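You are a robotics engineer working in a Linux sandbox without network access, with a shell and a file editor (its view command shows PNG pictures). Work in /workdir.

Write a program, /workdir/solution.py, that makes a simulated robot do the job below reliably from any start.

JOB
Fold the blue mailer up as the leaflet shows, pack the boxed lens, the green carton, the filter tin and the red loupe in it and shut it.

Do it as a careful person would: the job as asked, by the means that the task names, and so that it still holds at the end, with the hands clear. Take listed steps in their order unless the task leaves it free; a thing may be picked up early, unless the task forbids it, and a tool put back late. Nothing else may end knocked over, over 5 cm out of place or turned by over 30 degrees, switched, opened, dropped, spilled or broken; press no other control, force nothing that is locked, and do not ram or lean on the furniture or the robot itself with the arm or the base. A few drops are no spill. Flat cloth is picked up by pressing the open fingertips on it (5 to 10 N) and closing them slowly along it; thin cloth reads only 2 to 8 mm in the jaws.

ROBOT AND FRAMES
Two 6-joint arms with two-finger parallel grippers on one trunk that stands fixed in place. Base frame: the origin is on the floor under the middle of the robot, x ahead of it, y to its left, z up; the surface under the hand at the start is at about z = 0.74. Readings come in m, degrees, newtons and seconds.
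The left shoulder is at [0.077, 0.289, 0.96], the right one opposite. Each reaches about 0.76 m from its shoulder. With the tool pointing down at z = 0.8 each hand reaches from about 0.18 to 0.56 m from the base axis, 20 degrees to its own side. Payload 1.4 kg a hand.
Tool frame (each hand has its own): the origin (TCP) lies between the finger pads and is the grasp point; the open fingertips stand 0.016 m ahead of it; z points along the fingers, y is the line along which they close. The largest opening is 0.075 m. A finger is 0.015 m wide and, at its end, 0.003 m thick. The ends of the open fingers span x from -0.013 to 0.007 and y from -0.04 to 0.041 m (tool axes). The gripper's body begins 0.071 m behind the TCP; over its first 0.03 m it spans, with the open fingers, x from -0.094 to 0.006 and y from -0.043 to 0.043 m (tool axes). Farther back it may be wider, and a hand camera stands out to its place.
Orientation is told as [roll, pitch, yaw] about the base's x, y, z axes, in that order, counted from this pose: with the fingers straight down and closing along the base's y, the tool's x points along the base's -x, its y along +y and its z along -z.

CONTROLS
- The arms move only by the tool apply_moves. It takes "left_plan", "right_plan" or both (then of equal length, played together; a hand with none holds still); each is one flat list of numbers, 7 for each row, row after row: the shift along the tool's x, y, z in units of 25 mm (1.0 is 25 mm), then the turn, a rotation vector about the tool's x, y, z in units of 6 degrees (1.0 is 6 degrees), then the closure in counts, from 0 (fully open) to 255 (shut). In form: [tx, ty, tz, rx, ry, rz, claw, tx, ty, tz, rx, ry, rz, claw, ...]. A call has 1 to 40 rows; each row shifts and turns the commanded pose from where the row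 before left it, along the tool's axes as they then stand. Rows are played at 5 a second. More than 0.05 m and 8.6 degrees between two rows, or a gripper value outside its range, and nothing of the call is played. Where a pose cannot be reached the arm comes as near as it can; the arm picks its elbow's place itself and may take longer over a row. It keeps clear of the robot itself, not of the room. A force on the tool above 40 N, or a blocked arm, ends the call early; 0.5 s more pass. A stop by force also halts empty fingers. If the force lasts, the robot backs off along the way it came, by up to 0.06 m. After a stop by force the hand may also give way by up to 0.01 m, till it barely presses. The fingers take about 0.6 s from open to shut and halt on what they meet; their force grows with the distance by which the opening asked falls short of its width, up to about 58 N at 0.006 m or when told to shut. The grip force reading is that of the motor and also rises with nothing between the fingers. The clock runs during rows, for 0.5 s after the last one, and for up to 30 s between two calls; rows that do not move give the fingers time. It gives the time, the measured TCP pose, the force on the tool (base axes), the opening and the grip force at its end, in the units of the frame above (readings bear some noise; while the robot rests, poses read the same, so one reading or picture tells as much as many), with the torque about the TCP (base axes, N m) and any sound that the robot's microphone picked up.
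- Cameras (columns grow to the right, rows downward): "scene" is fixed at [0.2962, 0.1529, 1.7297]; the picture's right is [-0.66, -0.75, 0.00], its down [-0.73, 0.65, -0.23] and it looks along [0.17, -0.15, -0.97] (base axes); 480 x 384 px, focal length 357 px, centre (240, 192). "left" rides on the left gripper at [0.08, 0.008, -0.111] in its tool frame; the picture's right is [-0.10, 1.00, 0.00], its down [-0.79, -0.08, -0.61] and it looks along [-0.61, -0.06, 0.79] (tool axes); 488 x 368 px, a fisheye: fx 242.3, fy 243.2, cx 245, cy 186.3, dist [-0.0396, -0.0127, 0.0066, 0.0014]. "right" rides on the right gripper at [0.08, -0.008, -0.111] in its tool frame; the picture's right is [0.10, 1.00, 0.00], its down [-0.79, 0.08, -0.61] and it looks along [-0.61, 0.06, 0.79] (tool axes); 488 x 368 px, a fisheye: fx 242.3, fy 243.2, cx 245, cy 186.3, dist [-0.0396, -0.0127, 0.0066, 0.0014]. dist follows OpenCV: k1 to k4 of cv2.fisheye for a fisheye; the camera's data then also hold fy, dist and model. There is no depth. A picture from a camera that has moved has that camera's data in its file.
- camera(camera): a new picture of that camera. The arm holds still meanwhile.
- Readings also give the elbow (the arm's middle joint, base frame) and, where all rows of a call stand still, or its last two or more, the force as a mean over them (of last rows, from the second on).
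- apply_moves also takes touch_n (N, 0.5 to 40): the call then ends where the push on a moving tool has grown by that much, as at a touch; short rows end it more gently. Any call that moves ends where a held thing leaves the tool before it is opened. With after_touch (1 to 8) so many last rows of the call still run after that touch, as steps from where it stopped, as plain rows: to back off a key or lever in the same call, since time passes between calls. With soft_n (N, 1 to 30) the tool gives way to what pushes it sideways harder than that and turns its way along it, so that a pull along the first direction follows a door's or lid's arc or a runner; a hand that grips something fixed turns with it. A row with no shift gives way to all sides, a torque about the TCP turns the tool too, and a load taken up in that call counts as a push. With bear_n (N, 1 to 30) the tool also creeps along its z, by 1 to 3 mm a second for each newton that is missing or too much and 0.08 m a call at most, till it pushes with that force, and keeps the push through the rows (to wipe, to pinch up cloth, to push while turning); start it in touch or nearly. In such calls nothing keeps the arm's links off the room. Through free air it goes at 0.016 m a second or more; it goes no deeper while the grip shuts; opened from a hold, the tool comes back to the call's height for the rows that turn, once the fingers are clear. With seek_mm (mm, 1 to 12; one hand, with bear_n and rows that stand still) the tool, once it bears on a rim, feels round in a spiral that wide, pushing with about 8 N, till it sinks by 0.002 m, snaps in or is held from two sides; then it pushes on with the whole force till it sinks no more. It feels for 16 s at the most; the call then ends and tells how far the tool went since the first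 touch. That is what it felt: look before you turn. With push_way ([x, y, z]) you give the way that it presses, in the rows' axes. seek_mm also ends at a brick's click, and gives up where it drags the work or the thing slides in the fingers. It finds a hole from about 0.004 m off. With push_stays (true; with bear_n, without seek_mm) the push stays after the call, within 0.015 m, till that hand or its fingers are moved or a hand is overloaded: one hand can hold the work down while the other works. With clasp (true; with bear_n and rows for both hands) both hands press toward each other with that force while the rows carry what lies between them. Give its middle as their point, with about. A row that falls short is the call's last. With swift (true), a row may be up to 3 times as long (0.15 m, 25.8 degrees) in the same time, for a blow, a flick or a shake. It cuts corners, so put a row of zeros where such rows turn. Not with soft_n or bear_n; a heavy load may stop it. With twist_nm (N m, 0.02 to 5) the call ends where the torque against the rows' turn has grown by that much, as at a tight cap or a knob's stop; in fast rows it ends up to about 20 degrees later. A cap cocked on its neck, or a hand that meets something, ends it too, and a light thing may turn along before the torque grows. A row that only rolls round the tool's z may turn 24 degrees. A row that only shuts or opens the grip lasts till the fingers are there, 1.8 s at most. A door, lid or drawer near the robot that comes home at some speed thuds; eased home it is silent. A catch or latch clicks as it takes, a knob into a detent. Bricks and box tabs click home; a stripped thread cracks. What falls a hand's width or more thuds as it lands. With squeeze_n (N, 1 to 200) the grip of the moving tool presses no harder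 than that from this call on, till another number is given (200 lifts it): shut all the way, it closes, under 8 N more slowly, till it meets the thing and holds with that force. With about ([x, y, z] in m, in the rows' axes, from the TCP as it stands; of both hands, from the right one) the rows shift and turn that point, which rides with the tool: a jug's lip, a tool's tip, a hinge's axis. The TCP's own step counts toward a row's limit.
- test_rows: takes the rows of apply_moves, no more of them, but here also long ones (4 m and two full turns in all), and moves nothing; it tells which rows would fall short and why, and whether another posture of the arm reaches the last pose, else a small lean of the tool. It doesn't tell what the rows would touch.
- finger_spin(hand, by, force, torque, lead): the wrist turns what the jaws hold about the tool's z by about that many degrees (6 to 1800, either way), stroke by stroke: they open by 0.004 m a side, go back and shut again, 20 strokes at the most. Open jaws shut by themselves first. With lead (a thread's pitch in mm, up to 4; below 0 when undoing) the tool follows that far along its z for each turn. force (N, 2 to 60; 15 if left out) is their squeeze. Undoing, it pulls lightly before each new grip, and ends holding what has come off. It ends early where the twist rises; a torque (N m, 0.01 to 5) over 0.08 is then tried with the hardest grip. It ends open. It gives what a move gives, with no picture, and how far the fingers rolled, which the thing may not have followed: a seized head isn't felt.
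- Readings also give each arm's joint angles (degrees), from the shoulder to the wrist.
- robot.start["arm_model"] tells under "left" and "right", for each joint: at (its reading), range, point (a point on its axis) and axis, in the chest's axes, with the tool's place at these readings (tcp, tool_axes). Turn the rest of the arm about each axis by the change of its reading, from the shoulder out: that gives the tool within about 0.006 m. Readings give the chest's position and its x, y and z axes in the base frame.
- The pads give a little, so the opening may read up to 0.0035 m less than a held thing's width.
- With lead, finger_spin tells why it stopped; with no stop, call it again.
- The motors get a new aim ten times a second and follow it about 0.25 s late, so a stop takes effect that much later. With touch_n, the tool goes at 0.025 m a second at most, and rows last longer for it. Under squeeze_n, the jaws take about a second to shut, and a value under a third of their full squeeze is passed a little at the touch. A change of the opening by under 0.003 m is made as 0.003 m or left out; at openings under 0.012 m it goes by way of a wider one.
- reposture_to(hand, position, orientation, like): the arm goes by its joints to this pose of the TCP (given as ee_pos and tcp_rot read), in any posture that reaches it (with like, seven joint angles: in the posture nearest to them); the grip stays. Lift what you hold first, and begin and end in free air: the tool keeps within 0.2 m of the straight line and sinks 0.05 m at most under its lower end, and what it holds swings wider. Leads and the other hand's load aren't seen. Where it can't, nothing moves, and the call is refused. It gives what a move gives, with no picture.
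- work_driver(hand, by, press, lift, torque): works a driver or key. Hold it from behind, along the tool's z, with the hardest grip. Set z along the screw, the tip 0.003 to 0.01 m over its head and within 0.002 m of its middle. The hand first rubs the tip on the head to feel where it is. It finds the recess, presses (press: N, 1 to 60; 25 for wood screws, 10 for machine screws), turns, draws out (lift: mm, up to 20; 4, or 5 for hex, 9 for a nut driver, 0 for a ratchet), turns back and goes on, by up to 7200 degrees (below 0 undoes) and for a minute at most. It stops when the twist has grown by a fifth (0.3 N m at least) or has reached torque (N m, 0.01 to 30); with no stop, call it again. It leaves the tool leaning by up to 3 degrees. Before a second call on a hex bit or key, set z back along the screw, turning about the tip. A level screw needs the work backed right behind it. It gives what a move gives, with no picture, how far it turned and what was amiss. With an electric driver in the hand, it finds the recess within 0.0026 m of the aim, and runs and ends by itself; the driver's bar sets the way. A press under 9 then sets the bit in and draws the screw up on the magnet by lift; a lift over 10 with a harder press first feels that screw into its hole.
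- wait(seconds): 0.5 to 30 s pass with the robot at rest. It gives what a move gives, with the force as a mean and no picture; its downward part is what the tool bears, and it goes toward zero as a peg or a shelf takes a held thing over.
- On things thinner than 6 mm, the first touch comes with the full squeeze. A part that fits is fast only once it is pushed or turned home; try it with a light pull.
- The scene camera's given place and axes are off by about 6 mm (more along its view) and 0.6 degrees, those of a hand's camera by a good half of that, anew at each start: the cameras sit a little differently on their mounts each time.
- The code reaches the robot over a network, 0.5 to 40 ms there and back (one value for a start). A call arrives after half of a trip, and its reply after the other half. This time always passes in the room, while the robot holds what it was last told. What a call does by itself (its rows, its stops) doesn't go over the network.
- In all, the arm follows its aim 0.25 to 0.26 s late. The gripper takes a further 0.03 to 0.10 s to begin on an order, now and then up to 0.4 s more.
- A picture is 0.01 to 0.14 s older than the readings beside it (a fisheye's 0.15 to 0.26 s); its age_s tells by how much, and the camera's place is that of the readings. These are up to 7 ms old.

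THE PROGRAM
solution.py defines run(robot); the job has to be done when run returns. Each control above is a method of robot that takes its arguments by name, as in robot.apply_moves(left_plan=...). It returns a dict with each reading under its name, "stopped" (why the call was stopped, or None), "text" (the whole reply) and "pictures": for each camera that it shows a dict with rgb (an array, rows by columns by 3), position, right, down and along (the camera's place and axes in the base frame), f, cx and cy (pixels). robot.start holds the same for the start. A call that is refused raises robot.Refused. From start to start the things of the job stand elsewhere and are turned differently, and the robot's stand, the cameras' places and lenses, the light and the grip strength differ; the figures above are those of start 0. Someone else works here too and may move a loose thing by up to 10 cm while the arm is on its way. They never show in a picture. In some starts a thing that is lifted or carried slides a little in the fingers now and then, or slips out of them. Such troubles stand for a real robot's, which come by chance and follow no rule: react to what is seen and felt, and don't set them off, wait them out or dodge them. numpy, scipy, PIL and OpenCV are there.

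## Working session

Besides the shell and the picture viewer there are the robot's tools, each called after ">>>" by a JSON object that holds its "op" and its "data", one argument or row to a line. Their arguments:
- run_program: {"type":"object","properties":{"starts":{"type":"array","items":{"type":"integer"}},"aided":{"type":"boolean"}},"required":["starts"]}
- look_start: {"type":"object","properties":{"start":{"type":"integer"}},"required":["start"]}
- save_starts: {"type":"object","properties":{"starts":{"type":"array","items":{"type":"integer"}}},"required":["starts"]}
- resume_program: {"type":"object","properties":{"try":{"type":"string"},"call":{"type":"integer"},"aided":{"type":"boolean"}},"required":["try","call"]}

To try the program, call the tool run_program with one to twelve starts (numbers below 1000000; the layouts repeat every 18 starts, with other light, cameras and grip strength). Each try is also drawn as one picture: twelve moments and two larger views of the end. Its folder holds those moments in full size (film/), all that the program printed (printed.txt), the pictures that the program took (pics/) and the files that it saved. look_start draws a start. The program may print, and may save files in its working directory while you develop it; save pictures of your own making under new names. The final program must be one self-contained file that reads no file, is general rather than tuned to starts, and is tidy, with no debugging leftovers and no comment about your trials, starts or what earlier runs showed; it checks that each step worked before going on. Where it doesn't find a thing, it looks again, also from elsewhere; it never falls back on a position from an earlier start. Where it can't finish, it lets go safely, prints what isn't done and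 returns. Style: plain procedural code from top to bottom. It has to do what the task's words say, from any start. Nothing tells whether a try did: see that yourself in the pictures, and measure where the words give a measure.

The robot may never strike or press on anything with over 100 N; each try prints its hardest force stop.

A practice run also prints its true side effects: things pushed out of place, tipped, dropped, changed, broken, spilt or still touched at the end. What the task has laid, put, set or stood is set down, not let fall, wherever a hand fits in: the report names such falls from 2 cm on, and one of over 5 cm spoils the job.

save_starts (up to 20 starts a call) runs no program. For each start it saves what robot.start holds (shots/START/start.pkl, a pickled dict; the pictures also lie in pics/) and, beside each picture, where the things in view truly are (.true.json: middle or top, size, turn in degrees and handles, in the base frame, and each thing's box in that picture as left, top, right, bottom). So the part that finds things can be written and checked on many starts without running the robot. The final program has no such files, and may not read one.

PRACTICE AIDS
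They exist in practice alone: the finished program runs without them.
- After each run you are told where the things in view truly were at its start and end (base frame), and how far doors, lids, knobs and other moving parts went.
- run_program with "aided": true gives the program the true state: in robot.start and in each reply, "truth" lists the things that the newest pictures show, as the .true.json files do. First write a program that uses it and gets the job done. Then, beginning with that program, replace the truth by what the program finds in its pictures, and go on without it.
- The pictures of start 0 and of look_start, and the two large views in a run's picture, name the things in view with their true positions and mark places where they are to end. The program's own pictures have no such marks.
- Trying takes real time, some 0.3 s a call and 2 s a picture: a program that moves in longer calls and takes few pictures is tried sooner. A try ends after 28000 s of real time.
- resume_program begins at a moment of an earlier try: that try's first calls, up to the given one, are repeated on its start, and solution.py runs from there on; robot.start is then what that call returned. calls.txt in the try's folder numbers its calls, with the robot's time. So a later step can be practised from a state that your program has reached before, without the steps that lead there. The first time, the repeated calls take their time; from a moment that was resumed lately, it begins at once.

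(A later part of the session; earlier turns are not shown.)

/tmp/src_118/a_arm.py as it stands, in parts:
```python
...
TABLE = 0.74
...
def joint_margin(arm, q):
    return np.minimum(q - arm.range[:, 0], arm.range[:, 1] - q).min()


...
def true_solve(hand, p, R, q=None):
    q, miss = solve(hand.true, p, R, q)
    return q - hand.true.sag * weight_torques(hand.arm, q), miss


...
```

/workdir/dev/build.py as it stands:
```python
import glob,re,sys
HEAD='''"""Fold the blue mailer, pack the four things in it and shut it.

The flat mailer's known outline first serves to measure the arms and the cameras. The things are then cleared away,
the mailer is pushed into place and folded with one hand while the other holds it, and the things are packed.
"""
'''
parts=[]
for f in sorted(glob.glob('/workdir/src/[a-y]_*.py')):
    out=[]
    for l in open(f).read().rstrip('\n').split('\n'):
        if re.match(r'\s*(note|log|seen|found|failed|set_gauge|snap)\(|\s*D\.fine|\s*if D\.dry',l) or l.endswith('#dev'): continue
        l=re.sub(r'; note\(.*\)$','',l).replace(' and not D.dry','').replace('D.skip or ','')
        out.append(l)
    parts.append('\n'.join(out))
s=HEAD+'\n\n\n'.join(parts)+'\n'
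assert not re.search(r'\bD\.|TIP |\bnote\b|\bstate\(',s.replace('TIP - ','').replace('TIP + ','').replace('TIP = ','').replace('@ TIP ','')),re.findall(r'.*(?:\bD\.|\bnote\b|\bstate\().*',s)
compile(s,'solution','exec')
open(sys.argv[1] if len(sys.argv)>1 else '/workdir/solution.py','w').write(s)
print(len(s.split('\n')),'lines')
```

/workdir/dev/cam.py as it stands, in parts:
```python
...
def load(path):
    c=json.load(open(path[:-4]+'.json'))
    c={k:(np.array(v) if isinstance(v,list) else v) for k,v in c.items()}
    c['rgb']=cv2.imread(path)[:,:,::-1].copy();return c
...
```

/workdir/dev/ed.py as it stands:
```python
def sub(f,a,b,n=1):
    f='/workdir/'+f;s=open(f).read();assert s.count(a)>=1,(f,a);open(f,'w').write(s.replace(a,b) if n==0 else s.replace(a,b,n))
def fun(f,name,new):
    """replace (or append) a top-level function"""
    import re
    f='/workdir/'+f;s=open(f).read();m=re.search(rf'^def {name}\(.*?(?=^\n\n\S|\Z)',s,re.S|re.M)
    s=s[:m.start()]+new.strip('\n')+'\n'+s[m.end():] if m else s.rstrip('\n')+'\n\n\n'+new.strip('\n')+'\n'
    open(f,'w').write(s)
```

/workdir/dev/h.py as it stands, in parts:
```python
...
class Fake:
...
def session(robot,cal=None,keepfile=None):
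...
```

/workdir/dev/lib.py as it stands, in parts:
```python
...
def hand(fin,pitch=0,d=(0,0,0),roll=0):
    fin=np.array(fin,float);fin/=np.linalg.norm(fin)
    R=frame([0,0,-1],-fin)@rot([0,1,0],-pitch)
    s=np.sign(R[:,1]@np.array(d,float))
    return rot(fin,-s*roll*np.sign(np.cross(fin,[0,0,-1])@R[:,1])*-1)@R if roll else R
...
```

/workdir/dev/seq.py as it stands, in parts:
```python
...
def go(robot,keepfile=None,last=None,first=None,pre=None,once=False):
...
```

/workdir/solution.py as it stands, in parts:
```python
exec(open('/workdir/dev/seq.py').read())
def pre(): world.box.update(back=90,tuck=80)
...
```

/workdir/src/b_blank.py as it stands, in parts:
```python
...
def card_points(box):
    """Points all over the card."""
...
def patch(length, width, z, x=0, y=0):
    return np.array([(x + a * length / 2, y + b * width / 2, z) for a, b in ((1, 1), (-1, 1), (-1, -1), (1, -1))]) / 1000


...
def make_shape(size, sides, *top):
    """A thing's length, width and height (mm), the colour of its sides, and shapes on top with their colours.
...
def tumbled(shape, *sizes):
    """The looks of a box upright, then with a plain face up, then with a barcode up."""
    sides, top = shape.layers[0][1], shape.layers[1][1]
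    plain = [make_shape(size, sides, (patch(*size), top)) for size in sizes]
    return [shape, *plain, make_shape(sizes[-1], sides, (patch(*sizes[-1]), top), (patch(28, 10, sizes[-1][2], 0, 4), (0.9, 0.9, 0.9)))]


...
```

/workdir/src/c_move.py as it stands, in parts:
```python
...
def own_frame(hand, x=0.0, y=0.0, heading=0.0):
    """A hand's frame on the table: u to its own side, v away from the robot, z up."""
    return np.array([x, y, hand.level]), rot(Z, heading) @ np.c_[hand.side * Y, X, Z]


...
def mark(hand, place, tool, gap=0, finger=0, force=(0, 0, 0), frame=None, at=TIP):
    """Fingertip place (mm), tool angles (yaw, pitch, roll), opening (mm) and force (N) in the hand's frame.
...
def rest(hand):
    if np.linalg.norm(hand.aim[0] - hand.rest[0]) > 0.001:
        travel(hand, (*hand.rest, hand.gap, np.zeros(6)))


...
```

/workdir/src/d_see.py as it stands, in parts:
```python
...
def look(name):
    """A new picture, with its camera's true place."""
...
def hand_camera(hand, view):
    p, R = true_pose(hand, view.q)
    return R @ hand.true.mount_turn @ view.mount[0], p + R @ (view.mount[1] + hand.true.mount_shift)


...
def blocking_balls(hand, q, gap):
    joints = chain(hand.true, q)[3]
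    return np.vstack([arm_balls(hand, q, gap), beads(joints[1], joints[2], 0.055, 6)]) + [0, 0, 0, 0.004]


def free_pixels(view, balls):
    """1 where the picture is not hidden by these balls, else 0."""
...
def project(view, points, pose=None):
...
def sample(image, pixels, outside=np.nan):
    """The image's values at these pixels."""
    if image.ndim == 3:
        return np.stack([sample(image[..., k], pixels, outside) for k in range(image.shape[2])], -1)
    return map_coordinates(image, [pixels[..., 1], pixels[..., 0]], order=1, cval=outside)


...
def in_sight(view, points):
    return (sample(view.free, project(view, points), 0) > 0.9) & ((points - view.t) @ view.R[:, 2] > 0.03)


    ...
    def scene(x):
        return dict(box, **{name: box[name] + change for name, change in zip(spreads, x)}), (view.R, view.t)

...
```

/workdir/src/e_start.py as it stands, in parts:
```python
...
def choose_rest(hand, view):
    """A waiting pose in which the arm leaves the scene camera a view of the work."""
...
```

```bash
cd /workdir; cat > /tmp/p.py <<'E'
import sys;sys.path.insert(0,'/workdir/dev')
from ed import *
f='src/b_blank.py'
sub(f,'''    """The looks of a box upright, then with a plain face up, then with a barcode up."""
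    sides, top = shape.layers[0][1], shape.layers[1][1]
    plain = [make_shape(size, sides, (patch(*size), top)) for size in sizes]
    return [shape, *plain, make_shape(sizes[-1], sides, (patch(*sizes[-1]), top), (patch(28, 10, sizes[-1][2], 0, 4), (0.9, 0.9, 0.9)))]
''','''    """The looks of a box upright, and with one of its plain faces up."""
    return [shape, *(make_shape(size, shape.layers[0][1], (patch(*size), shape.layers[1][1])) for size in sizes)]
''')
E
python3 /tmp/p.py; python3 dev/build.py; wc solution.py; python3 -m pyflakes solution.py 2>&1 | head; grep -nE "\bD\.|note\(|log\(|seen\(|found\(|failed\(|#dev" solution.py | head; sed -n 1,45p solution.py; cat src/e_start.py
```

```text
1935 lines
 1934 12216 91032 solution.py
python3.13: No module named pyflakes
879:    logs = np.log((np.float32(colours) + 0.15) / 1.15)
"""Fold the blue mailer, pack the four things in it and shut it.

The flat mailer's known outline first serves to measure the arms and the cameras. The things are then cleared away,
the mailer is pushed into place and folded with one hand while the other holds it, and the things are packed.
"""
import heapq
import itertools
import re
from contextlib import suppress
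from functools import lru_cache, partial
from types import SimpleNamespace

import cv2
import numpy as np
from scipy.ndimage import map_coordinates
from scipy.optimize import least_squares
from scipy.spatial import cKDTree
from scipy.spatial.distance import cdist
from scipy.spatial.transform import Rotation

TABLE = 0.74
OPEN = 75           # mm between the open fingers
X, Y, Z = np.eye(3)
DOWN = np.diag([-1.0, 1.0, -1.0])
SHOULDERS = np.array([[0.07, side * 0.295, z, 0.08] for side in (1, -1) for z in (0.9, 0.96)])
JOINTS = [0, 1, 3, 4, 5, 6]
world = SimpleNamespace()


class Trouble(Exception):
    """A step did not go as planned."""


def demand(condition, trouble):
    if not condition:
        raise Trouble(trouble)


# ---------------------------------------------------------------- geometry

def rot(axis, degrees):
    x, y, z = axis
    c, s = np.cos(np.radians(degrees)), np.sin(np.radians(degrees))
    k = 1 - c
    return np.array([[c + x * x * k, x * y * k - z * s, x * z * k + y * s],
# ---------------------------------------------------------------- measuring the arms

def choose_rest(hand, view):
    """A waiting pose in which the arm leaves the scene camera a view of the work."""
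    work = np.array([(x, y, TABLE) for x in np.linspace(0.2, 0.6, 5) for y in np.linspace(-0.27, 0.27, 7)])
    poses = []
    for out in range(15, 76, 15):
        frame = own_frame(hand, 0.06, 0.3 * hand.side, out * hand.side)
        pose = mark(hand, (0, 250, 170), (0, 10, 0), frame=frame)[:2]
        free = sample(free_pixels(view, blocking_balls(hand, true_solve(hand, *pose)[0], 0)), project(view, work), 0)
        poses.append((free.sum() - out / 15, pose))
    hand.rest = max(poses, key=lambda pose: pose[0])[1]


def survey_poses(hand, count):
    """Poses all over the work place from which the hand's camera sees the flat mailer, in a short order."""
    chance, around, poses = np.random.default_rng(1), obstacles(hand), []
    middle = card_points(world.box).mean(0)
    for _ in range(3000):
        place = chance.uniform((-80, 290, 55), (220, 500, 150))
        tool = chance.uniform((-30, -15, -30), (110, 50, 50))
        pose = mark(hand, place, tool, OPEN, frame=own_frame(hand))
        toward = pose[1].T @ (middle - pose[0]) - [0.08, 0, -0.111]
        if len(poses) < count and toward @ [-0.61, 0, 0.79] > 0.65 * np.linalg.norm(toward):
            q, miss = true_solve(hand, *pose[:2])
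            if miss < 1e-4 and joint_margin(hand.arm, q) > 8 and clearance(hand, q, OPEN / 1000, around) > 0.025:
                poses.append((q, pose))
    q, order = hand.q, []
    while poses:
        q, pose = poses.pop(np.argmin([np.linalg.norm((q - pose[0]) * SWEEP) for pose in poses]))
        order.append(pose)
    return order


def fit_camera(view, spread, reaches):
    """How far the camera is off, to judge by the flat mailer's outline."""
    return fit_outline(view, lambda x: (world.box, nudged(view, x)), np.repeat(spread, 3), reaches)


def survey(hand):
    """Pictures of the flat mailer from many poses, each with the camera's pose that it shows."""
    views, lags = [], [FRICTION_BAND] * 6
    for pose in survey_poses(hand, 20):
        travel(hand, pose)
        glide(hand, pose)
        view = look(hand.name)
        lags.append((solve(hand.arm, *hand.sent, hand.q)[0] - view.q) * hand.trail)
        error, covariance, hits, share = fit_camera(view, (3.0, 10.0), (30, 30, 20, 12, 8, 5, 3, 3))
        log('view', hits, round(share, 2), error)
        if hits > 60 and share > 0.6:
            view.shown = nudged(view, error)
            view.weight = np.linalg.cholesky(np.linalg.inv(covariance + np.diag(np.repeat([0.15, 0.6], 3) ** 2))).T
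            views.append(view)
    hand.friction = np.mean(lags, 0)
    rest(hand)
    demand(len(views) > 3, f"the {hand.name} hand's camera does not see the mailer")
    return views


def calibrate(views):
    """Fit both arms and the mailer's place to the surveys."""
    origin = np.array([world.box["x"], world.box["y"], 0])

    def errors(x):
        turn, shift, rows = rot(Z, x[2]), np.r_[x[:2], 0], []
        for hand, terms in zip(world.hands.values(), x[3:].reshape(2, -1)):
            hand.true = bent_arm(hand.arm, terms)
            for view in views[hand.name]:
                R, t = hand_camera(hand, view)
                off = np.r_[np.degrees(rotvec(turn @ view.shown[0] @ R.T)), (turn @ (view.shown[1] - origin) + origin + shift - t) * 1000]
                rows.append(view.weight @ off)
        return np.concatenate(rows)

    spread = np.r_[0.012, 0.012, 1, BEND_SPREAD, BEND_SPREAD]
    x = descend(errors, descend(errors, 0 * spread, spread, 2)[0], spread, 2, 2.5)[0]
    misfit = np.median(np.abs(errors(x)))      # this also gives the hands their fitted arms
    log('TIP cal', round(misfit, 2), [len(v) for v in views.values()], x[:3], x[3:9].round(1), x[63:69].round(1))
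    for name, change in zip(("x", "y", "yaw"), x):
        world.box[name] += change
    for hand in world.hands.values():
        hand.aim = true_pose(hand, hand.q)
    demand(misfit < 1.5, "the hands' pictures do not agree")


def feel_level(hand):
    """Touch the flat card in a few places to learn at what height the fingertips meet the table."""
    spots = [R @ PANELS[name].rim.mean(0) + t for name, (R, t) in panel_poses(world.box).items() if "top" not in name]
    spots.sort(key=lambda spot: np.hypot(spot[0] - 0.39, spot[1] - 0.06 * hand.side))
    around, heights = obstacles(hand), []
    for spot, tool in zip(spots, itertools.cycle([(0, 15, 35), (40, 35, 0), (0, 15, 10)])):
        frame = own_frame(hand, *spot[:2])
        high, low = (mark(hand, (0, 0, z), tool, force=(0, 0, -load), frame=frame) for z, load in ((35, 0), (2, 5)))
        if len(heights) < 3 and min(ease(hand, [high], around), ease(hand, [low]) - 15) > 15:
            travel(hand, high)
            glide(hand, (*low[:3], high[3]), low)
            heights.append(fingertip(hand, 0, frame)[2] - 3.5)
            glide(hand, high, step=12)
    hand.level += np.median(heights or [0]) / 1000
    log('TIP level', np.round(heights, 1), hand.friction.round(2))
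    rest(hand)


def measure_robot():
    """Find the flat mailer, and use its known outline to measure the arms and the cameras."""
    view = look("scene")
    for hand in world.hands.values():
        choose_rest(hand, view)
        rest(hand)
    view = look("scene")
    world.box, share = fit_mailer(view, search_mailer(view, dict.fromkeys([*PANELS, "x", "y", "yaw"], 0)), {})
    world.far = find_leaflet(view)
    calibrate({hand.name: survey(hand) for hand in world.hands.values()})
    set_gauge()
    world.scene_error = fit_camera(look("scene"), (0.6, 6.0), (8, 5, 3, 2))[0]
    log('TIP scene', world.scene_error.round(1))
    for hand in world.hands.values():
        feel_level(hand)
```

>>> {"op": "run_program", "data": {
  "starts": [55,56],
  "aided": false
}}

```text
start 55: the program ran to its end; ended at 1150 s after 570 calls; force stops 0; side effects: none; picture: runs/123_start55/film.png
truly, at the start (base frame, m): blue mailer middle [0.426, 0.044, 0.741], turned 145.0 degrees; boxed lens middle [0.304, 0.465, 0.753], turned 174.0 degrees; blue mailer inside top [0.424, 0.041, 0.743], turned 145.0 degrees; green carton middle [0.387, 0.293, 0.751], turned -65.0 degrees; filter tin middle [0.238, -0.251, 0.75], turned 77.0 degrees; red loupe middle [0.368, -0.317, 0.754], turned 46.0 degrees; blue mailer right front ear middle [0.382, 0.182, 0.741], turned to -0.0 degrees (shut 90.0, open 0.0); blue mailer right outer wall middle [0.326, 0.115, 0.741], turned to -0.0 degrees (shut 90.0, open 0.0); blue mailer right wall top middle [0.3, 0.134, 0.741], turned to 0.0 degrees (shut 90.0, open 0.0); blue mailer right inner wall middle [0.274, 0.152, 0.741], turned to 0.0 degrees (shut 90.0, open 0.0); blue mailer front wall middle [0.477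, 0.115, 0.741], turned to 0.0 degrees (shut 90.0, open 0.0); blue mailer lid middle [0.325, -0.098, 0.741], turned to -0.0 degrees (shut 90.0, open 0.0); blue mailer right back ear middle [0.281, 0.041, 0.741], turned to 0.0 degrees (shut 90.0, open 0.0); blue mailer tuck flap middle [0.277, -0.165, 0.741], turned to -0.0 degrees (shut 90.0, open 0.0); blue mailer right lid wing middle [0.24, -0.039, 0.741], turned to 0.0 degrees (shut 90.0, open 0.0); blue mailer back wall middle [0.375, -0.028, 0.741], turned to -0.0 degrees (shut 90.0, open 0.0)
truly, at the end (base frame, m): blue mailer middle [0.391, 0.013, 0.741], turned -92.0 degrees; boxed lens middle [0.304, 0.465, 0.753], turned 174.0 degrees; blue mailer inside top [0.395, 0.012, 0.743], turned -92.0 degrees; green carton middle [0.468, 0.39, 0.751], turned 27.0 degrees; filter tin middle [0.38, -0.409, 0.75], turned -44.0 degrees; red loupe middle [0.438, -0.41, 0.754], turned 60.0 degrees; blue mailer left inner wall middle [0.399, 0.199, 0.742], turned to 0.0 degrees (shut 90.0, open 0.0); blue mailer right inner wall middle [0.384, -0.141, 0.813], turned to 1.3 degrees (shut 90.0, open 0.0); blue mailer left wall top middle [0.397, 0.167, 0.742], turned to -0.0 degrees (shut 90.0, open 0.0); blue mailer left front ear middle [0.321, 0.127, 0.769], turned to -33.3 degrees (shut 90.0, open 0.0); blue mailer right wall top middle [0.385, -0.122, 0.787], turned to 6.8 degrees (shut 90.0, open 0.0); blue mailer left outer wall middle [0.396, 0.135, 0.742], turned to 0.0 degrees (shut 90.0, open 0.0); blue mailer left back ear middle [0.467, 0.126, 0.766], turned to -0.3 degrees (shut 90.0, open 0.0); blue mailer left lid wing middle [0.506, 0.111, 0.846], turned to -0.5 degrees (shut 90.0, open 0.0); blue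 mailer right outer wall middle [0.386, -0.101, 0.763], turned to 46.9 degrees (shut 90.0, open 0.0); blue mailer right front ear middle [0.353, -0.074, 0.77], turned to 93.1 degrees (shut 90.0, open 0.0)
truly, parts that move: blue mailer right front ear turns from 90 (shut) to 0 (open) degrees: -0 at the start, -76.8 to 170.7 on the way, 93.1 at the end; blue mailer right outer wall turns from 90 (shut) to 0 (open) degrees: -0 at the start, -0 to 90.6 on the way, 46.9 at the end; blue mailer right wall top turns from 90 (shut) to 0 (open) degrees: 0 at the start, 0 to 20.5 on the way, 6.8 at the end; blue mailer right inner wall turns from 90 (shut) to 0 (open) degrees: 0 at the start, 0 to 12.9 on the way, 1.3 at the end; blue mailer front wall turns from 90 (shut) to 0 (open) degrees: 0 at the start, -0.1 to 161.2 on the way, 87.3 at the end; blue mailer lid turns from 90 (shut) to 0 (open) degrees: -0 at the start, -1.9 to 11.6 on the way, 0.2 at the end; blue mailer right back ear turns from 90 (shut) to 0 (open) degrees: 0 at the start, -0.3 to 172 on the way, 94.5 at the end; blue mailer tuck flap turns from 90 (shut) to 0 (open) degrees: -0 at the start, -0.1 to 172 on the way, 85.9 at the end
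Trying to clear the red loupe away: the red loupe is no longer where it was.
Trying to fold the front wall: the front wall leans too far out.
Trying to turn the mailer: the fingers have not caught the card.
Trying to turn the mailer: the mailer has not come along.
Trying to lock the right side: the mailer has not come along.
Trying to lock the right side: the fingers have not caught the card.
Trying to lock the right side: the fingers have not caught the card.
Not done: lock the right side, fold the left back ear, fold the left front ear, crease the left side, lock the left side, fold the lid's wings, straighten the mailer, pack the boxed lens, pack the green carton, pack the filter tin, pack the red loupe, shut the lid.

start 56: the program ran to its end; ended at 1736 s after 785 calls; force stops 0; side effects: none; picture: runs/123_start56/film.png
truly, at the start (base frame, m): blue mailer middle [0.338, -0.044, 0.741], turned -125.0 degrees; boxed lens middle [0.407, 0.303, 0.753], turned 112.0 degrees; blue mailer inside top [0.341, -0.046, 0.743], turned -125.0 degrees; green carton middle [0.207, 0.219, 0.751], turned -23.0 degrees; filter tin middle [0.294, -0.278, 0.75], turned -35.0 degrees; red loupe middle [0.27, -0.458, 0.754], turned -85.0 degrees; blue mailer left front ear middle [0.335, 0.101, 0.741], turned to -0.0 degrees (shut 90.0, open 0.0); blue mailer front wall middle [0.266, 0.007, 0.741], turned to 0.0 degrees (shut 90.0, open 0.0); blue mailer right wall top middle [0.248, -0.17, 0.741], turned to 0.0 degrees (shut 90.0, open 0.0); blue mailer right inner wall middle [0.23, -0.196, 0.741], turned to 0.0 degrees (shut 90.0, open 0.0); blue mailer right outer wall middle [0.267, -0.144, 0.741], turned to -0.0 degrees (shut 90.0,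 open 0.0); blue mailer right back ear middle [0.341, -0.189, 0.741], turned to 0.0 degrees (shut 90.0, open 0.0); blue mailer left outer wall middle [0.409, 0.056, 0.741], turned to -0.0 degrees (shut 90.0, open 0.0); blue mailer right front ear middle [0.2, -0.088, 0.741], turned to -0.0 degrees (shut 90.0, open 0.0); blue mailer left wall top middle [0.428, 0.082, 0.741], turned to 0.0 degrees (shut 90.0, open 0.0); blue mailer left inner wall middle [0.446, 0.108, 0.741], turned to 0.0 degrees (shut 90.0, open 0.0)
truly, at the end (base frame, m): green carton middle [0.423, -0.021, 0.754], turned 178.0 degrees; blue mailer left wall top middle [0.403, 0.097, 0.8], turned to 88.2 degrees (shut 90.0, open 0.0); blue mailer left outer wall middle [0.403, 0.1, 0.771], turned to 89.5 degrees (shut 90.0, open 0.0); blue mailer left inner wall middle [0.403, 0.093, 0.771], turned to 91.1 degrees (shut 90.0, open 0.0); blue mailer right wall top middle [0.4, -0.083, 0.8], turned to 89.5 degrees (shut 90.0, open 0.0); blue mailer right outer wall middle [0.4, -0.087, 0.771], turned to 89.5 degrees (shut 90.0, open 0.0); blue mailer right lid wing middle [0.4, -0.07, 0.776], turned to 103.2 degrees (shut 90.0, open 0.0); blue mailer front wall middle [0.342, 0.008, 0.77], turned to 89.4 degrees (shut 90.0, open 0.0); blue mailer tuck flap middle [0.349, 0.008, 0.769], turned to 95.8 degrees (shut 90.0, open 0.0); blue mailer lid middle [0.402, 0.007, 0.797], turned to 91.2 degrees (shut 90.0, open 0.0)
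truly, parts that move: blue mailer left front ear turns from 90 (shut) to 0 (open) degrees: -0 at the start, -76.3 to 170.8 on the way, 89.5 at the end; blue mailer front wall turns from 90 (shut) to 0 (open) degrees: 0 at the start, 0 to 161.2 on the way, 89.4 at the end; blue mailer right wall top turns from 90 (shut) to 0 (open) degrees: 0 at the start, -0.1 to 98.5 on the way, 89.5 at the end; blue mailer right inner wall turns from 90 (shut) to 0 (open) degrees: 0 at the start, 0 to 104.6 on the way, 89.8 at the end; blue mailer right outer wall turns from 90 (shut) to 0 (open) degrees: -0 at the start, -0 to 91 on the way, 89.5 at the end; blue mailer right back ear turns from 90 (shut) to 0 (open) degrees: 0 at the start, -1.7 to 172 on the way, 89.5 at the end; blue mailer left outer wall turns from 90 (shut) to 0 (open) degrees: -0 at the start, -0 to 90.8 on the way, 89.5 at the end; blue mailer right front ear turns from 90 (shut) to 0 (open) degrees: -0 at the start, -76.3 to 170.5 on the way, 89.5 at the end
Trying to clear the green carton away: the left arm was stopped: stopped in row 10 (left hand): the held thing left the tool; the commanded pose is now the measured one.
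Trying to pack the boxed lens: the left arm was stopped: stopped in row 38 (left hand): the held thing left the tool; the commanded pose is now the measured one.
Trying to pack the green carton: the fingers have not caught the green carton squarely.
Trying to pack the filter tin: the right arm was stopped: stopped in row 7 (right hand): the held thing left the tool; the commanded pose is now the measured one.
The mailer is folded, packed and shut.
```

View /workdir/runs/123_start55/film.png

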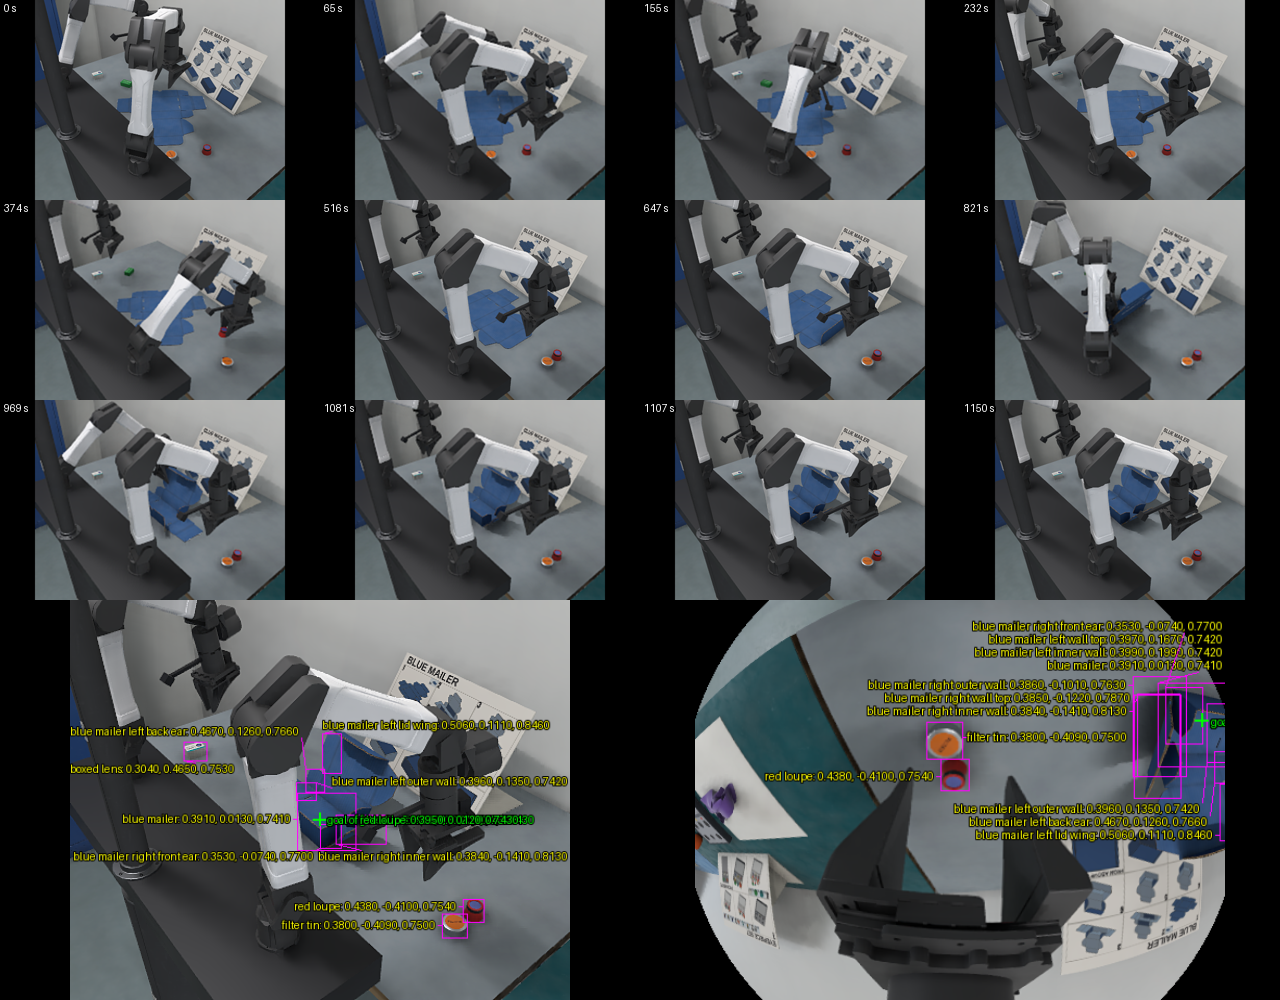

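```bash
cd /workdir; cp solution.py dev/solution_123.py; cat > solution.py <<'E'
exec(open('/workdir/dev/seq.py').read())
def run(robot): go(robot)
E
python3 - <<'E'
import json
for n in range(18):
    j=json.load(open(f'/workdir/shots/{n}/pics/000_scene.json'));print(n,[round(x,2) for x in j['position']],[round(x,2) for x in j['along']],round(j['f']))
E
```

```text
0 [0.3, 0.15, 1.73] [0.17, -0.15, -0.97] 357
1 [0.17, -0.62, 1.47] [0.27, 0.64, -0.72] 471
2 [0.13, -0.27, 1.81] [0.05, 0.21, -0.98] 297
3 [0.16, -0.2, 2.1] [0.26, 0.21, -0.94] 528
4 [0.2, -0.17, 1.78] [0.25, 0.1, -0.96] 452
5 [0.14, 0.01, 2.14] [0.24, 0.07, -0.97] 528
6 [0.21, -0.17, 1.82] [0.14, 0.16, -0.98] 467
7 [0.17, -0.28, 1.7] [0.21, 0.32, -0.92] 436
8 [0.1, -0.32, 1.78] [0.24, 0.19, -0.95] 362
9 [0.16, -0.13, 1.78] [0.25, 0.12, -0.96] 498
10 [0.3, -0.14, 1.84] [0.1, 0.07, -0.99] 366
11 [0.23, 0.06, 1.77] [0.26, -0.12, -0.96] 413
12 [0.08, 0.11, 2.08] [0.29, -0.12, -0.95] 528
13 [0.2, -0.27, 1.77] [0.13, 0.26, -0.96] 343
14 [-0.01, -0.08, 1.79] [0.43, -0.11, -0.9] 466
15 [0.28, 0.16, 1.84] [0.13, -0.17, -0.98] 459
16 [0.14, -0.41, 2.11] [0.25, 0.17, -0.95] 503
17 [0.34, -0.39, 1.8] [0.2, 0.19, -0.96] 430
```

```bash
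cd /tmp; cat > s.py <<'E'
exec(open('/workdir/dev/seq.py').read())
robot=Fake(1)
with session(robot) as (L,R):
    print(R.arm.range.T, R.q.round())
    view=look('scene');hand=R
    work = np.array([(x, y, TABLE+z) for x in np.linspace(0.28, 0.52, 7) for y in np.linspace(-0.22, 0.22, 9) for z in(0,.1)])
    for r,z in((250,170),(330,170),(420,170),(500,170),(420,350),(500,300)):
        row=[]
        for out in range(0,121,15):
            frame = own_frame(hand, 0.06, 0.3 * hand.side, out * hand.side)
            pose = mark(hand, (0, r, z), (0, 10, 0), frame=frame)[:2]
            q,miss=true_solve(hand,*pose)
            free = sample(free_pixels(view, blocking_balls(hand, q, 0)), project(view, work), 0)
            row.append(f'{free.mean():.2f}/{joint_margin(hand.arm,q):3.0f}' if miss<1e-3 else '   --   ')
        print(r,z,*row)
E
python3 s.py; sed -n 60,192p /workdir/src/a_arm.py
```

```text
[[-148.  -88.   24.  -88.    2. -118.]
 [ 173.  118.  175.   88.  178.  118.]] [44. 16. 80. 84. 90. 43.]
250 170 0.17/ 34 0.21/ 34 0.48/ 34 0.84/ 34 1.00/ 34 1.00/ 34 1.00/ 34 1.00/ 34 1.00/ 28
330 170 0.33/ 32 0.24/ 32 0.40/ 32 0.80/ 32 1.00/ 32 1.00/ 32 1.00/ 32 1.00/ 32 1.00/ 28
420 170 0.36/ 23 0.29/ 23 0.45/ 23 0.83/ 23 1.00/ 23 1.00/ 23 1.00/ 23 1.00/ 23 1.00/ 23
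500 170    --       --       --       --       --       --       --       --       --   
420 350    --       --       --       --       --       --       --       --       --   
500 300    --       --       --       --       --       --       --       --       --   

def between(a, b, share):
    """The pose that lies this share of the way from pose a to pose b."""
    return a[0] + (b[0] - a[0]) * share, a[1] @ from_rotvec(rotvec(a[1].T @ b[1]) * share)


def steps(a, b, length, degrees):
    """How many steps of this length and turn lead from pose a to pose b."""
    turn = np.degrees(np.linalg.norm(rotvec(a[1].T @ b[1])))
    return int(np.ceil(max(np.linalg.norm(b[0] - a[0]) / length, turn / degrees, 1)))


# ---------------------------------------------------------------- arm model

def read_arm(start, name):
    model, chest = start["arm_model"][name], np.array(start["chest position"])
    axes, limits = np.array(model["axis"])[JOINTS], np.array(model["range"])[JOINTS]
    limits[2, 0] = 24       # with a straighter elbow the arm reaches no farther
    return SimpleNamespace(
        at=np.array(model["at"])[JOINTS], range=limits,
        points=np.array(model["point"])[JOINTS] + chest, axes=axes / np.linalg.norm(axes, axis=1)[:, None],
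        tcp=np.array(model["tcp"]) + chest, R=Rotation.from_matrix(np.array(model["tool_axes"]).T).as_matrix())


def chain(arm, q):
    """TCP position and axes, Jacobian and joint places at these joint angles."""
    R, t, points, axes = np.eye(3), np.zeros(3), [], []
    for point, axis, angle in zip(arm.points, arm.axes, q - arm.at):
        points.append(R @ point + t)
        axes.append(R @ axis)
        r = rot(axis, angle)
        t, R = t + R @ (point - r @ point), R @ r
    p, points, axes = R @ arm.tcp + t, np.array(points), np.array(axes)
    return p, R @ arm.R, np.vstack([np.cross(axes, p - points).T, axes.T]), points


def solve(arm, p, R, q=None):
    """Joint angles for a TCP pose, and by how much they miss it."""
    if q is None:
        wrist, elbow = p - 0.19 * R[:, 2] - arm.points[0], arm.points[3] - arm.points[0]
        swing = np.degrees(np.arctan2(wrist[1], wrist[0]) - np.arctan2(elbow[1], elbow[0]))
        q = np.array([arm.at[0] + swing * arm.axes[0][2], 45, 90, 40, 90, 0])
        x = chain(arm, q)[1].T @ R[:, 0]
        q[5] = np.clip(np.degrees(np.arctan2(x[1], x[0])) * np.sign(arm.axes[5] @ arm.R[:, 2]), -117, 117)
    for _ in range(40):
        p0, R0, J, _ = chain(arm, q)
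        error = np.r_[p - p0, 0.2 * rotvec(R @ R0.T)]
        if np.linalg.norm(error) < 2e-5:
            break
        J[3:] *= 0.2
        change = np.degrees(np.linalg.solve(J.T @ J + 1e-5 * np.eye(6), J.T @ error))
        q = np.clip(q + change * min(1, 25 / np.abs(change).max()), *arm.range.T)
    return q, np.linalg.norm(error)


def joint_margin(arm, q):
    return np.minimum(q - arm.range[:, 0], arm.range[:, 1] - q).min()


def weight_torques(arm, q):
    p, R, J, joints = chain(arm, q)
    centres = (joints[1:3].mean(0), joints[2:4].mean(0), joints[4], p - R @ [0.04, 0, 0.11])
    torques = np.zeros(6)
    for centre, mass, n in zip(centres, (1.0, 0.9, 0.4, 0.75), (2, 3, 4, 6)):
        lever = centre - joints[:n]
        torques[:n] -= 9.81 * mass * (lever[:, 1] * J[3, :n] - lever[:, 0] * J[4, :n])
    return torques


# Spread of the terms of bent_arm: joint offsets, axis turns, link shifts, sag, camera mount, tool mount.
BEND_SPREAD = np.repeat([2, 0.5, 0.25, 3, 1, 0.1, 0.15, 0.5, 0.4, 3, 0.3, 1], [6, 3, 15, 3, 15, 1, 2, 3, 3, 3, 3, 3])


def bent_arm(arm, terms):
    """The arm as it truly is, given its deviations from the nominal model (degrees and mm)."""
    turns = from_rotvec(np.cumsum(np.radians(terms[6:24].reshape(6, 3)), 0))
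    links = np.diff(np.vstack([arm.points, arm.tcp]), axis=0)
    shifts = np.vstack([terms[24:42].reshape(6, 3), arm.R @ terms[57:60]]) / 1000
    places = np.cumsum(np.vstack([arm.points[0], np.einsum("nij,nj->ni", turns, links)]) + shifts, 0)
    return SimpleNamespace(
        at=arm.at - terms[:6], range=arm.range, points=places[:6], axes=np.einsum("nij,nj->ni", turns, arm.axes),
        tcp=places[6], R=turns[5] @ arm.R @ from_rotvec(np.radians(terms[54:57])),
        sag=terms[42:48] + [0, 0.06, 0.06, 0.7, 0.7, 0.7],
        mount_turn=from_rotvec(np.radians(terms[48:51])), mount_shift=terms[51:54] / 1000)


def true_pose(hand, q):
    return chain(hand.true, q + hand.true.sag * weight_torques(hand.arm, q))[:2]


def true_solve(hand, p, R, q=None):
    q, miss = solve(hand.true, p, R, q)
    return q - hand.true.sag * weight_torques(hand.arm, q), miss


def beads(a, b, radius, count):
    return [[*point, radius] for point in np.linspace(a, b, count)]


@lru_cache
def hand_balls(gap):
    """Balls (x, y, z, radius) that cover the gripper, in the tool frame."""
    balls = []
    for side in (-1, 1):
        y = side * (gap * 500 + np.array([2, 4, 6, 5, 9, 7, 12, 9]))
        balls += [[3, y[0], 10, 4], [-1, y[1], 0, 7], [-5, y[2], -15, 10], [-20, y[3], -17, 8]]
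        balls += beads([-6, y[4], -33], [-40, y[5], -35], 11, 3) + beads([-7, y[6], -52], [-68, y[7], -54], 13, 4)
    for y in (-31, 0, 31):
        balls += beads([-7, y, -78], [-81, y, -78], 15, 4)
    balls += beads([-44, 0, -110], [-44, 0, -165], 33, 3) + beads([0, 0, -135], [62, 0, -122], 11, 4)
    return np.array(balls + [[88, 0, -119, 22]]) / 1000


def arm_balls(hand, q, gap):
    """Balls that cover gripper, wrist and forearm, in the base frame."""
    p, R, _, joints = chain(hand.true, q)
    balls = hand_balls(gap)
    wrist = p + R @ [-0.044, 0, -0.166]
    arm = beads(joints[2], joints[3], 0.042, 7) + beads(joints[3], wrist, 0.042, 3)
    arm += beads(joints[4], joints[4] + 0.9 * (joints[4] - wrist), 0.042, 2)
    return np.vstack([np.c_[balls[:, :3] @ R.T + p, balls[:, 3]], arm])


def ball_gap(a, b):
    return (cdist(a[:, :3], b[:, :3]) - a[:, None, 3] - b[None, :, 3]).min()


def trunk_gap(hand, q):
    """How far the arm is from the trunk. The robot itself keeps a wider berth for the gripper, as if that were open."""
    balls = arm_balls(hand, q, OPEN / 1000)
    balls[:34, 3] += 0.012
    outside = np.maximum(np.maximum([-0.2, -0.42, 0.5] - balls[:, :3], balls[:, :3] - [0.155, 0.42, 0.87]), 0)
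    return min((np.linalg.norm(outside, axis=1) - balls[:, 3]).min(), ball_gap(balls, SHOULDERS))
```

```bash
cd /workdir; ls runs/123_start55/pics | head -4; python3 - <<'E'
import json,glob
for r in sorted(glob.glob('/workdir/runs/1[12]*_start*')):
    f=sorted(glob.glob(r+'/pics/*scene.json'))
    if f and r.split('/')[-1][:3] in('118','123'):
        j=json.load(open(f[0]));n=int(r.split('start')[1]);print(n,n%18,[round(x,2) for x in j['position']],[round(x,2) for x in j['along']],round(j['f']))
E
```

```text
000_left.json
000_left.png
000_right.json
000_right.png
36 0 [0.08, 0.23, 2.02] [0.33, -0.14, -0.94] 528
39 3 [0.15, -0.17, 1.74] [0.37, 0.25, -0.9] 519
41 5 [0.31, -0.0, 1.88] [0.13, 0.08, -0.99] 411
43 7 [-0.01, -0.23, 2.04] [0.34, 0.16, -0.93] 528
45 9 [0.24, -0.21, 1.78] [0.16, 0.2, -0.97] 501
47 11 [0.33, -0.07, 1.77] [0.19, 0.07, -0.98] 490
48 12 [0.13, 0.15, 1.72] [0.35, -0.19, -0.92] 491
49 13 [0.23, -0.1, 1.81] [0.15, 0.16, -0.98] 396
50 14 [0.12, 0.24, 2.16] [0.11, -0.19, -0.97] 445
51 15 [0.32, -0.3, 1.77] [0.1, 0.25, -0.96] 384
52 16 [0.27, 0.26, 1.81] [0.16, -0.33, -0.93] 414
53 17 [0.38, -0.7, 1.61] [0.17, 0.54, -0.82] 391
55 1 [-0.25, -0.81, 1.55] [0.5, 0.64, -0.58] 528
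56 2 [0.04, -0.23, 2.16] [0.17, 0.09, -0.98] 494
```

>>> {"op": "save_starts", "data": {
  "starts": [1801,1819,1837,1855,1873,1891,1909,1927,1817,1835,1853,1871,1889,1907,1804,1822,1814,1832,1816,1834]
}}

```text
shots/1801: start.pkl, pics/000_scene.true.json, pics/000_right.true.json, pics/000_left.true.json
shots/1819: start.pkl, pics/000_scene.true.json, pics/000_right.true.json, pics/000_left.true.json
shots/1837: start.pkl, pics/000_scene.true.json, pics/000_right.true.json, pics/000_left.true.json
shots/1855: start.pkl, pics/000_scene.true.json, pics/000_right.true.json, pics/000_left.true.json
shots/1873: start.pkl, pics/000_scene.true.json, pics/000_right.true.json, pics/000_left.true.json
shots/1891: start.pkl, pics/000_scene.true.json, pics/000_right.true.json, pics/000_left.true.json
shots/1909: start.pkl, pics/000_scene.true.json, pics/000_right.true.json, pics/000_left.true.json
shots/1927: start.pkl, pics/000_scene.true.json, pics/000_right.true.json, pics/000_left.true.json
shots/1817: start.pkl, pics/000_scene.true.json, pics/000_right.true.json, pics/000_left.true.json
shots/1835: start.pkl, pics/000_scene.true.json, pics/000_right.true.json, pics/000_left.true.json
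shots/1853: start.pkl, pics/000_scene.true.json, pics/000_right.true.json, pics/000_left.true.json
shots/1871: start.pkl, pics/000_scene.true.json, pics/000_right.true.json, pics/000_left.true.json
shots/1889: start.pkl, pics/000_scene.true.json, pics/000_right.true.json, pics/000_left.true.json
shots/1907: start.pkl, pics/000_scene.true.json, pics/000_right.true.json, pics/000_left.true.json
shots/1804: start.pkl, pics/000_scene.true.json, pics/000_right.true.json, pics/000_left.true.json
shots/1822: start.pkl, pics/000_scene.true.json, pics/000_right.true.json, pics/000_left.true.json
shots/1814: start.pkl, pics/000_scene.true.json, pics/000_right.true.json, pics/000_left.true.json
shots/1832: start.pkl, pics/000_scene.true.json, pics/000_right.true.json, pics/000_left.true.json
shots/1816: start.pkl, pics/000_scene.true.json, pics/000_right.true.json, pics/000_left.true.json
shots/1834: start.pkl, pics/000_scene.true.json, pics/000_right.true.json, pics/000_left.true.json
```

>>> {"op": "save_starts", "data": {
  "starts": [1800,1802,1803,1805,1806,1807,1808,1809,1810,1811,1812,1813,1815,1818,1820,1821,1823,1824,1825,1826]
}}

```text
shots/1800: start.pkl, pics/000_scene.true.json, pics/000_right.true.json, pics/000_left.true.json
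shots/1802: start.pkl, pics/000_scene.true.json, pics/000_right.true.json, pics/000_left.true.json
shots/1803: start.pkl, pics/000_scene.true.json, pics/000_right.true.json, pics/000_left.true.json
shots/1805: start.pkl, pics/000_scene.true.json, pics/000_right.true.json, pics/000_left.true.json
shots/1806: start.pkl, pics/000_scene.true.json, pics/000_right.true.json, pics/000_left.true.json
shots/1807: start.pkl, pics/000_scene.true.json, pics/000_right.true.json, pics/000_left.true.json
shots/1808: start.pkl, pics/000_scene.true.json, pics/000_right.true.json, pics/000_left.true.json
shots/1809: start.pkl, pics/000_scene.true.json, pics/000_right.true.json, pics/000_left.true.json
shots/1810: start.pkl, pics/000_scene.true.json, pics/000_right.true.json, pics/000_left.true.json
shots/1811: start.pkl, pics/000_scene.true.json, pics/000_right.true.json, pics/000_left.true.json
shots/1812: start.pkl, pics/000_scene.true.json, pics/000_right.true.json, pics/000_left.true.json
shots/1813: start.pkl, pics/000_scene.true.json, pics/000_right.true.json, pics/000_left.true.json
shots/1815: start.pkl, pics/000_scene.true.json, pics/000_right.true.json, pics/000_left.true.json
shots/1818: start.pkl, pics/000_scene.true.json, pics/000_right.true.json, pics/000_left.true.json
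shots/1820: start.pkl, pics/000_scene.true.json, pics/000_right.true.json, pics/000_left.true.json
shots/1821: start.pkl, pics/000_scene.true.json, pics/000_right.true.json, pics/000_left.true.json
shots/1823: start.pkl, pics/000_scene.true.json, pics/000_right.true.json, pics/000_left.true.json
shots/1824: start.pkl, pics/000_scene.true.json, pics/000_right.true.json, pics/000_left.true.json
shots/1825: start.pkl, pics/000_scene.true.json, pics/000_right.true.json, pics/000_left.true.json
shots/1826: start.pkl, pics/000_scene.true.json, pics/000_right.true.json, pics/000_left.true.json
```

```bash
cd /tmp; cat > s.py <<'E'
exec(open('/workdir/dev/seq.py').read())
work = np.array([(x, y, TABLE+z) for x in np.linspace(0.28, 0.52, 7) for y in np.linspace(-0.22, 0.22, 9) for z in(0,.1)])
for n in sorted(map(int,os.listdir('/workdir/shots')),key=lambda n:(n%18,n)):
  robot=Fake(n)
  with session(robot) as (L,R):
    view=look('scene');B=[]
    for hand in (L,R):
        choose_rest(hand,view);B.append(blocking_balls(hand,true_solve(hand,*hand.rest)[0],0))
    f=sample(free_pixels(view,np.vstack(B)),project(view,work),0).mean()
    if f<.97: print(n,n%18,view.t.round(2),round(view.focal[0]),round(f,2),[round(np.degrees(np.arctan2(abs(h.rest[0][1])-.3,h.rest[0][0]-.06))) for h in(L,R)])
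E
python3 s.py
```

```text
1803 3 [ 0.24 -0.14  1.77] 514 0.95 [15, 15]
```

```bash
cd /workdir; python3 - <<'E'
import json,os
for n in sorted(map(int,os.listdir('/workdir/shots')),key=lambda n:(n%18,n)):
    j=json.load(open(f'/workdir/shots/{n}/pics/000_scene.json'))
    if j['along'][2]>-.9 or n%18 in(1,17): print(n,n%18,[round(x,2) for x in j['position']],[round(x,2) for x in j['along']],round(j['f']))
E
du -sh runs shots; df -h /workdir | tail -1
```

```text
1 1 [0.17, -0.62, 1.47] [0.27, 0.64, -0.72] 471
1801 1 [0.16, 0.26, 1.78] [0.19, -0.22, -0.96] 383
1819 1 [0.2, -0.24, 1.75] [0.16, 0.26, -0.95] 476
1837 1 [0.16, 0.27, 1.77] [0.13, -0.27, -0.95] 322
1855 1 [0.19, 0.27, 1.78] [0.1, -0.27, -0.96] 309
1873 1 [-0.06, 0.28, 2.07] [0.34, -0.19, -0.92] 528
1891 1 [0.24, 0.21, 1.8] [0.12, -0.18, -0.98] 343
1909 1 [0.11, 0.29, 1.75] [0.27, -0.27, -0.92] 439
1927 1 [0.11, 0.18, 1.77] [0.29, -0.16, -0.94] 445
14 14 [-0.01, -0.08, 1.79] [0.43, -0.11, -0.9] 466
17 17 [0.34, -0.39, 1.8] [0.2, 0.19, -0.96] 430
1817 17 [0.34, -0.32, 1.87] [0.18, 0.12, -0.98] 520
1835 17 [0.33, -0.17, 1.85] [0.13, 0.07, -0.99] 352
1853 17 [0.19, -0.37, 2.14] [0.19, 0.19, -0.96] 528
1871 17 [0.13, -0.05, 1.86] [0.39, -0.0, -0.92] 363
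1889 17 [0.32, -0.18, 1.85] [0.12, 0.08, -0.99] 352
1907 17 [0.28, -0.92, 1.91] [0.2, 0.55, -0.81] 528
3.9G	runs
134M	shots
/dev/vda        252G  5.8G   76G   8% /
```

```bash
cd /tmp; cat > s.py <<'E'
exec(open('/workdir/dev/seq.py').read())
robot=Fake(0)
with session(robot) as (L,R):
    v0=look('left');hand=L
    flat=dict.fromkeys(PANELS,0)
    P=[card_points({**flat,'x':.39,'y':s*.08,'yaw':90-90*s})[::15] for s in(1,-1)]
    P.append(card_points({**flat,'x':.40,'y':0,'yaw':-90,'back':80,'tuck':85,'front':88})[::15])
    print([p.min(0).round(2).tolist()+p.max(0).round(2).tolist() for p in P])
    rng=np.random.default_rng(0);out=[]
    for _ in range(2500):
        place=rng.uniform((-50,250,200),(250,520,420)).round(-1);tool=(rng.uniform((-20,-35,-30),(120,40,40))/5).round()*5
        pose=mark(hand,place,tool,OPEN,frame=own_frame(hand));q,miss=true_solve(hand,*pose[:2])
        if miss>1e-4 or joint_margin(hand.arm,q)<10: continue
        v=copy.copy(v0);v.q=q;v.R,v.t=hand_camera(hand,v);v.free=free_pixels(v,blocking_balls(hand,q,.075))
        f=[in_sight(v,p).mean() for p in P];d=np.array([.4,0,TABLE])-v.t
        out.append((round(f[0]+f[1]+2*f[2]+2*(-d[2]/np.linalg.norm(d)),2),np.round(f,2).tolist(),place.tolist(),tool.tolist(),v.t.round(2).tolist(),round(joint_margin(hand.arm,q))))
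    for o in sorted(out)[::-1][:8]: print(o)
E
python3 s.py | sed 's/np.float..//g'; sed -n 1,30p /workdir/src/e_tpush.py
```

```text
[[0.18, -0.04, 0.74, 0.6, 0.36, 0.74], [0.18, -0.36, 0.74, 0.6, 0.04, 0.74], [0.34, -0.22, 0.74, 0.49, 0.22, 0.93]]
((5.52), [0.84, 0.87, 0.95], [50.0, 430.0, 290.0], [110.0, -5.0, -20.0], [0.42, 0.12, 1.16], 10)
((5.47), [0.93, 0.87, 1.0], [140.0, 290.0, 330.0], [-10.0, 10.0, 30.0], [0.18, 0.18, 1.16], 17)
((5.46), [0.9, 0.94, 0.92], [100.0, 320.0, 280.0], [-20.0, -5.0, 20.0], [0.24, 0.13, 1.14], 13)
((5.46), [0.82, 0.97, 0.94], [40.0, 320.0, 260.0], [10.0, 10.0, 5.0], [0.23, 0.07, 1.11], 11)
((5.42), [0.88, 0.83, 1.0], [60.0, 260.0, 400.0], [-0.0, 20.0, 35.0], [0.15, 0.12, 1.21], 18)
((5.38), [0.85, 0.99, 0.87], [40.0, 310.0, 260.0], [-10.0, -5.0, 20.0], [0.24, 0.08, 1.12], 16)
((5.36), [0.94, 0.85, 0.98], [240.0, 370.0, 350.0], [115.0, 5.0, -30.0], [0.36, 0.34, 1.2], 17)
((5.34), [0.89, 1.0, 0.98], [210.0, 290.0, 310.0], [35.0, 25.0, 5.0], [0.2, 0.29, 1.13], 14)
# ---------------------------------------------------------------- sliding the flat mailer into place
# Places on the table are complex numbers here: x + iy.

FRICTION_CENTRE, FRICTION_RADIUS = 0.045j, 0.135
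CORNERS = np.array([(side * x + 1j * y) / 1000 for side in (1, -1)
                    for x, y in ((70, 283), (131, 209), (218, 55), (218, -55), (135, -112), (90, -117))])


def make_pushes():
    """Pushes on the edges, in the mailer's frame: the fingertip's way, and the shift and turn that the mailer makes."""
    edges = [(0, 283, -90), (45, 283, -90), (78, 252, 180), (108, 216.5, -108), (131, 188, 180), (145, 82, 180), (195, 55, -90),
             (215, 0, 180), (195, -55, 90), (145, -82, 180), (75, -117, 90), (35, -117, 90)]
    edges += [(-x, y, 180 - inward) for x, y, inward in edges if x]
    ways, shifts, turns = [], [], []
    for (x, y, inward), aside, length in itertools.product(edges, (-20, 0, 20), (0.015, 0.03, 0.05, 0.08, 0.12, 0.17, 0.23)):
        normal, force = np.exp(1j * np.radians([inward, inward + aside]))
        place = (x + 1j * y) / 1000
        moment = (np.conj(place - FRICTION_CENTRE) * force).imag + 1e-6
        pole = FRICTION_CENTRE + 1j * force * FRICTION_RADIUS ** 2 / moment
        spins = np.exp(1j * np.linspace(0, np.sign(moment) * length / abs(place - pole), 9))
        ways.append([place - 0.018 * normal, *(pole + (place - 0.003 * normal - pole) * spins)])
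        shifts.append(pole - pole * spins[-1])
        turns.append(spins[-1])
    return np.array(ways), np.array(shifts), np.array(turns)


def off_station(place, spin):
    """How far the mailer is from lying with its lid to the left or right, in units of what is allowed."""
    x = np.clip(0.39, world.far - 0.36, world.far - 0.24)
    goals = ((x - 0.02j, np.exp(-0.18j)), (x + 0.02j, -np.exp(0.18j)))
```

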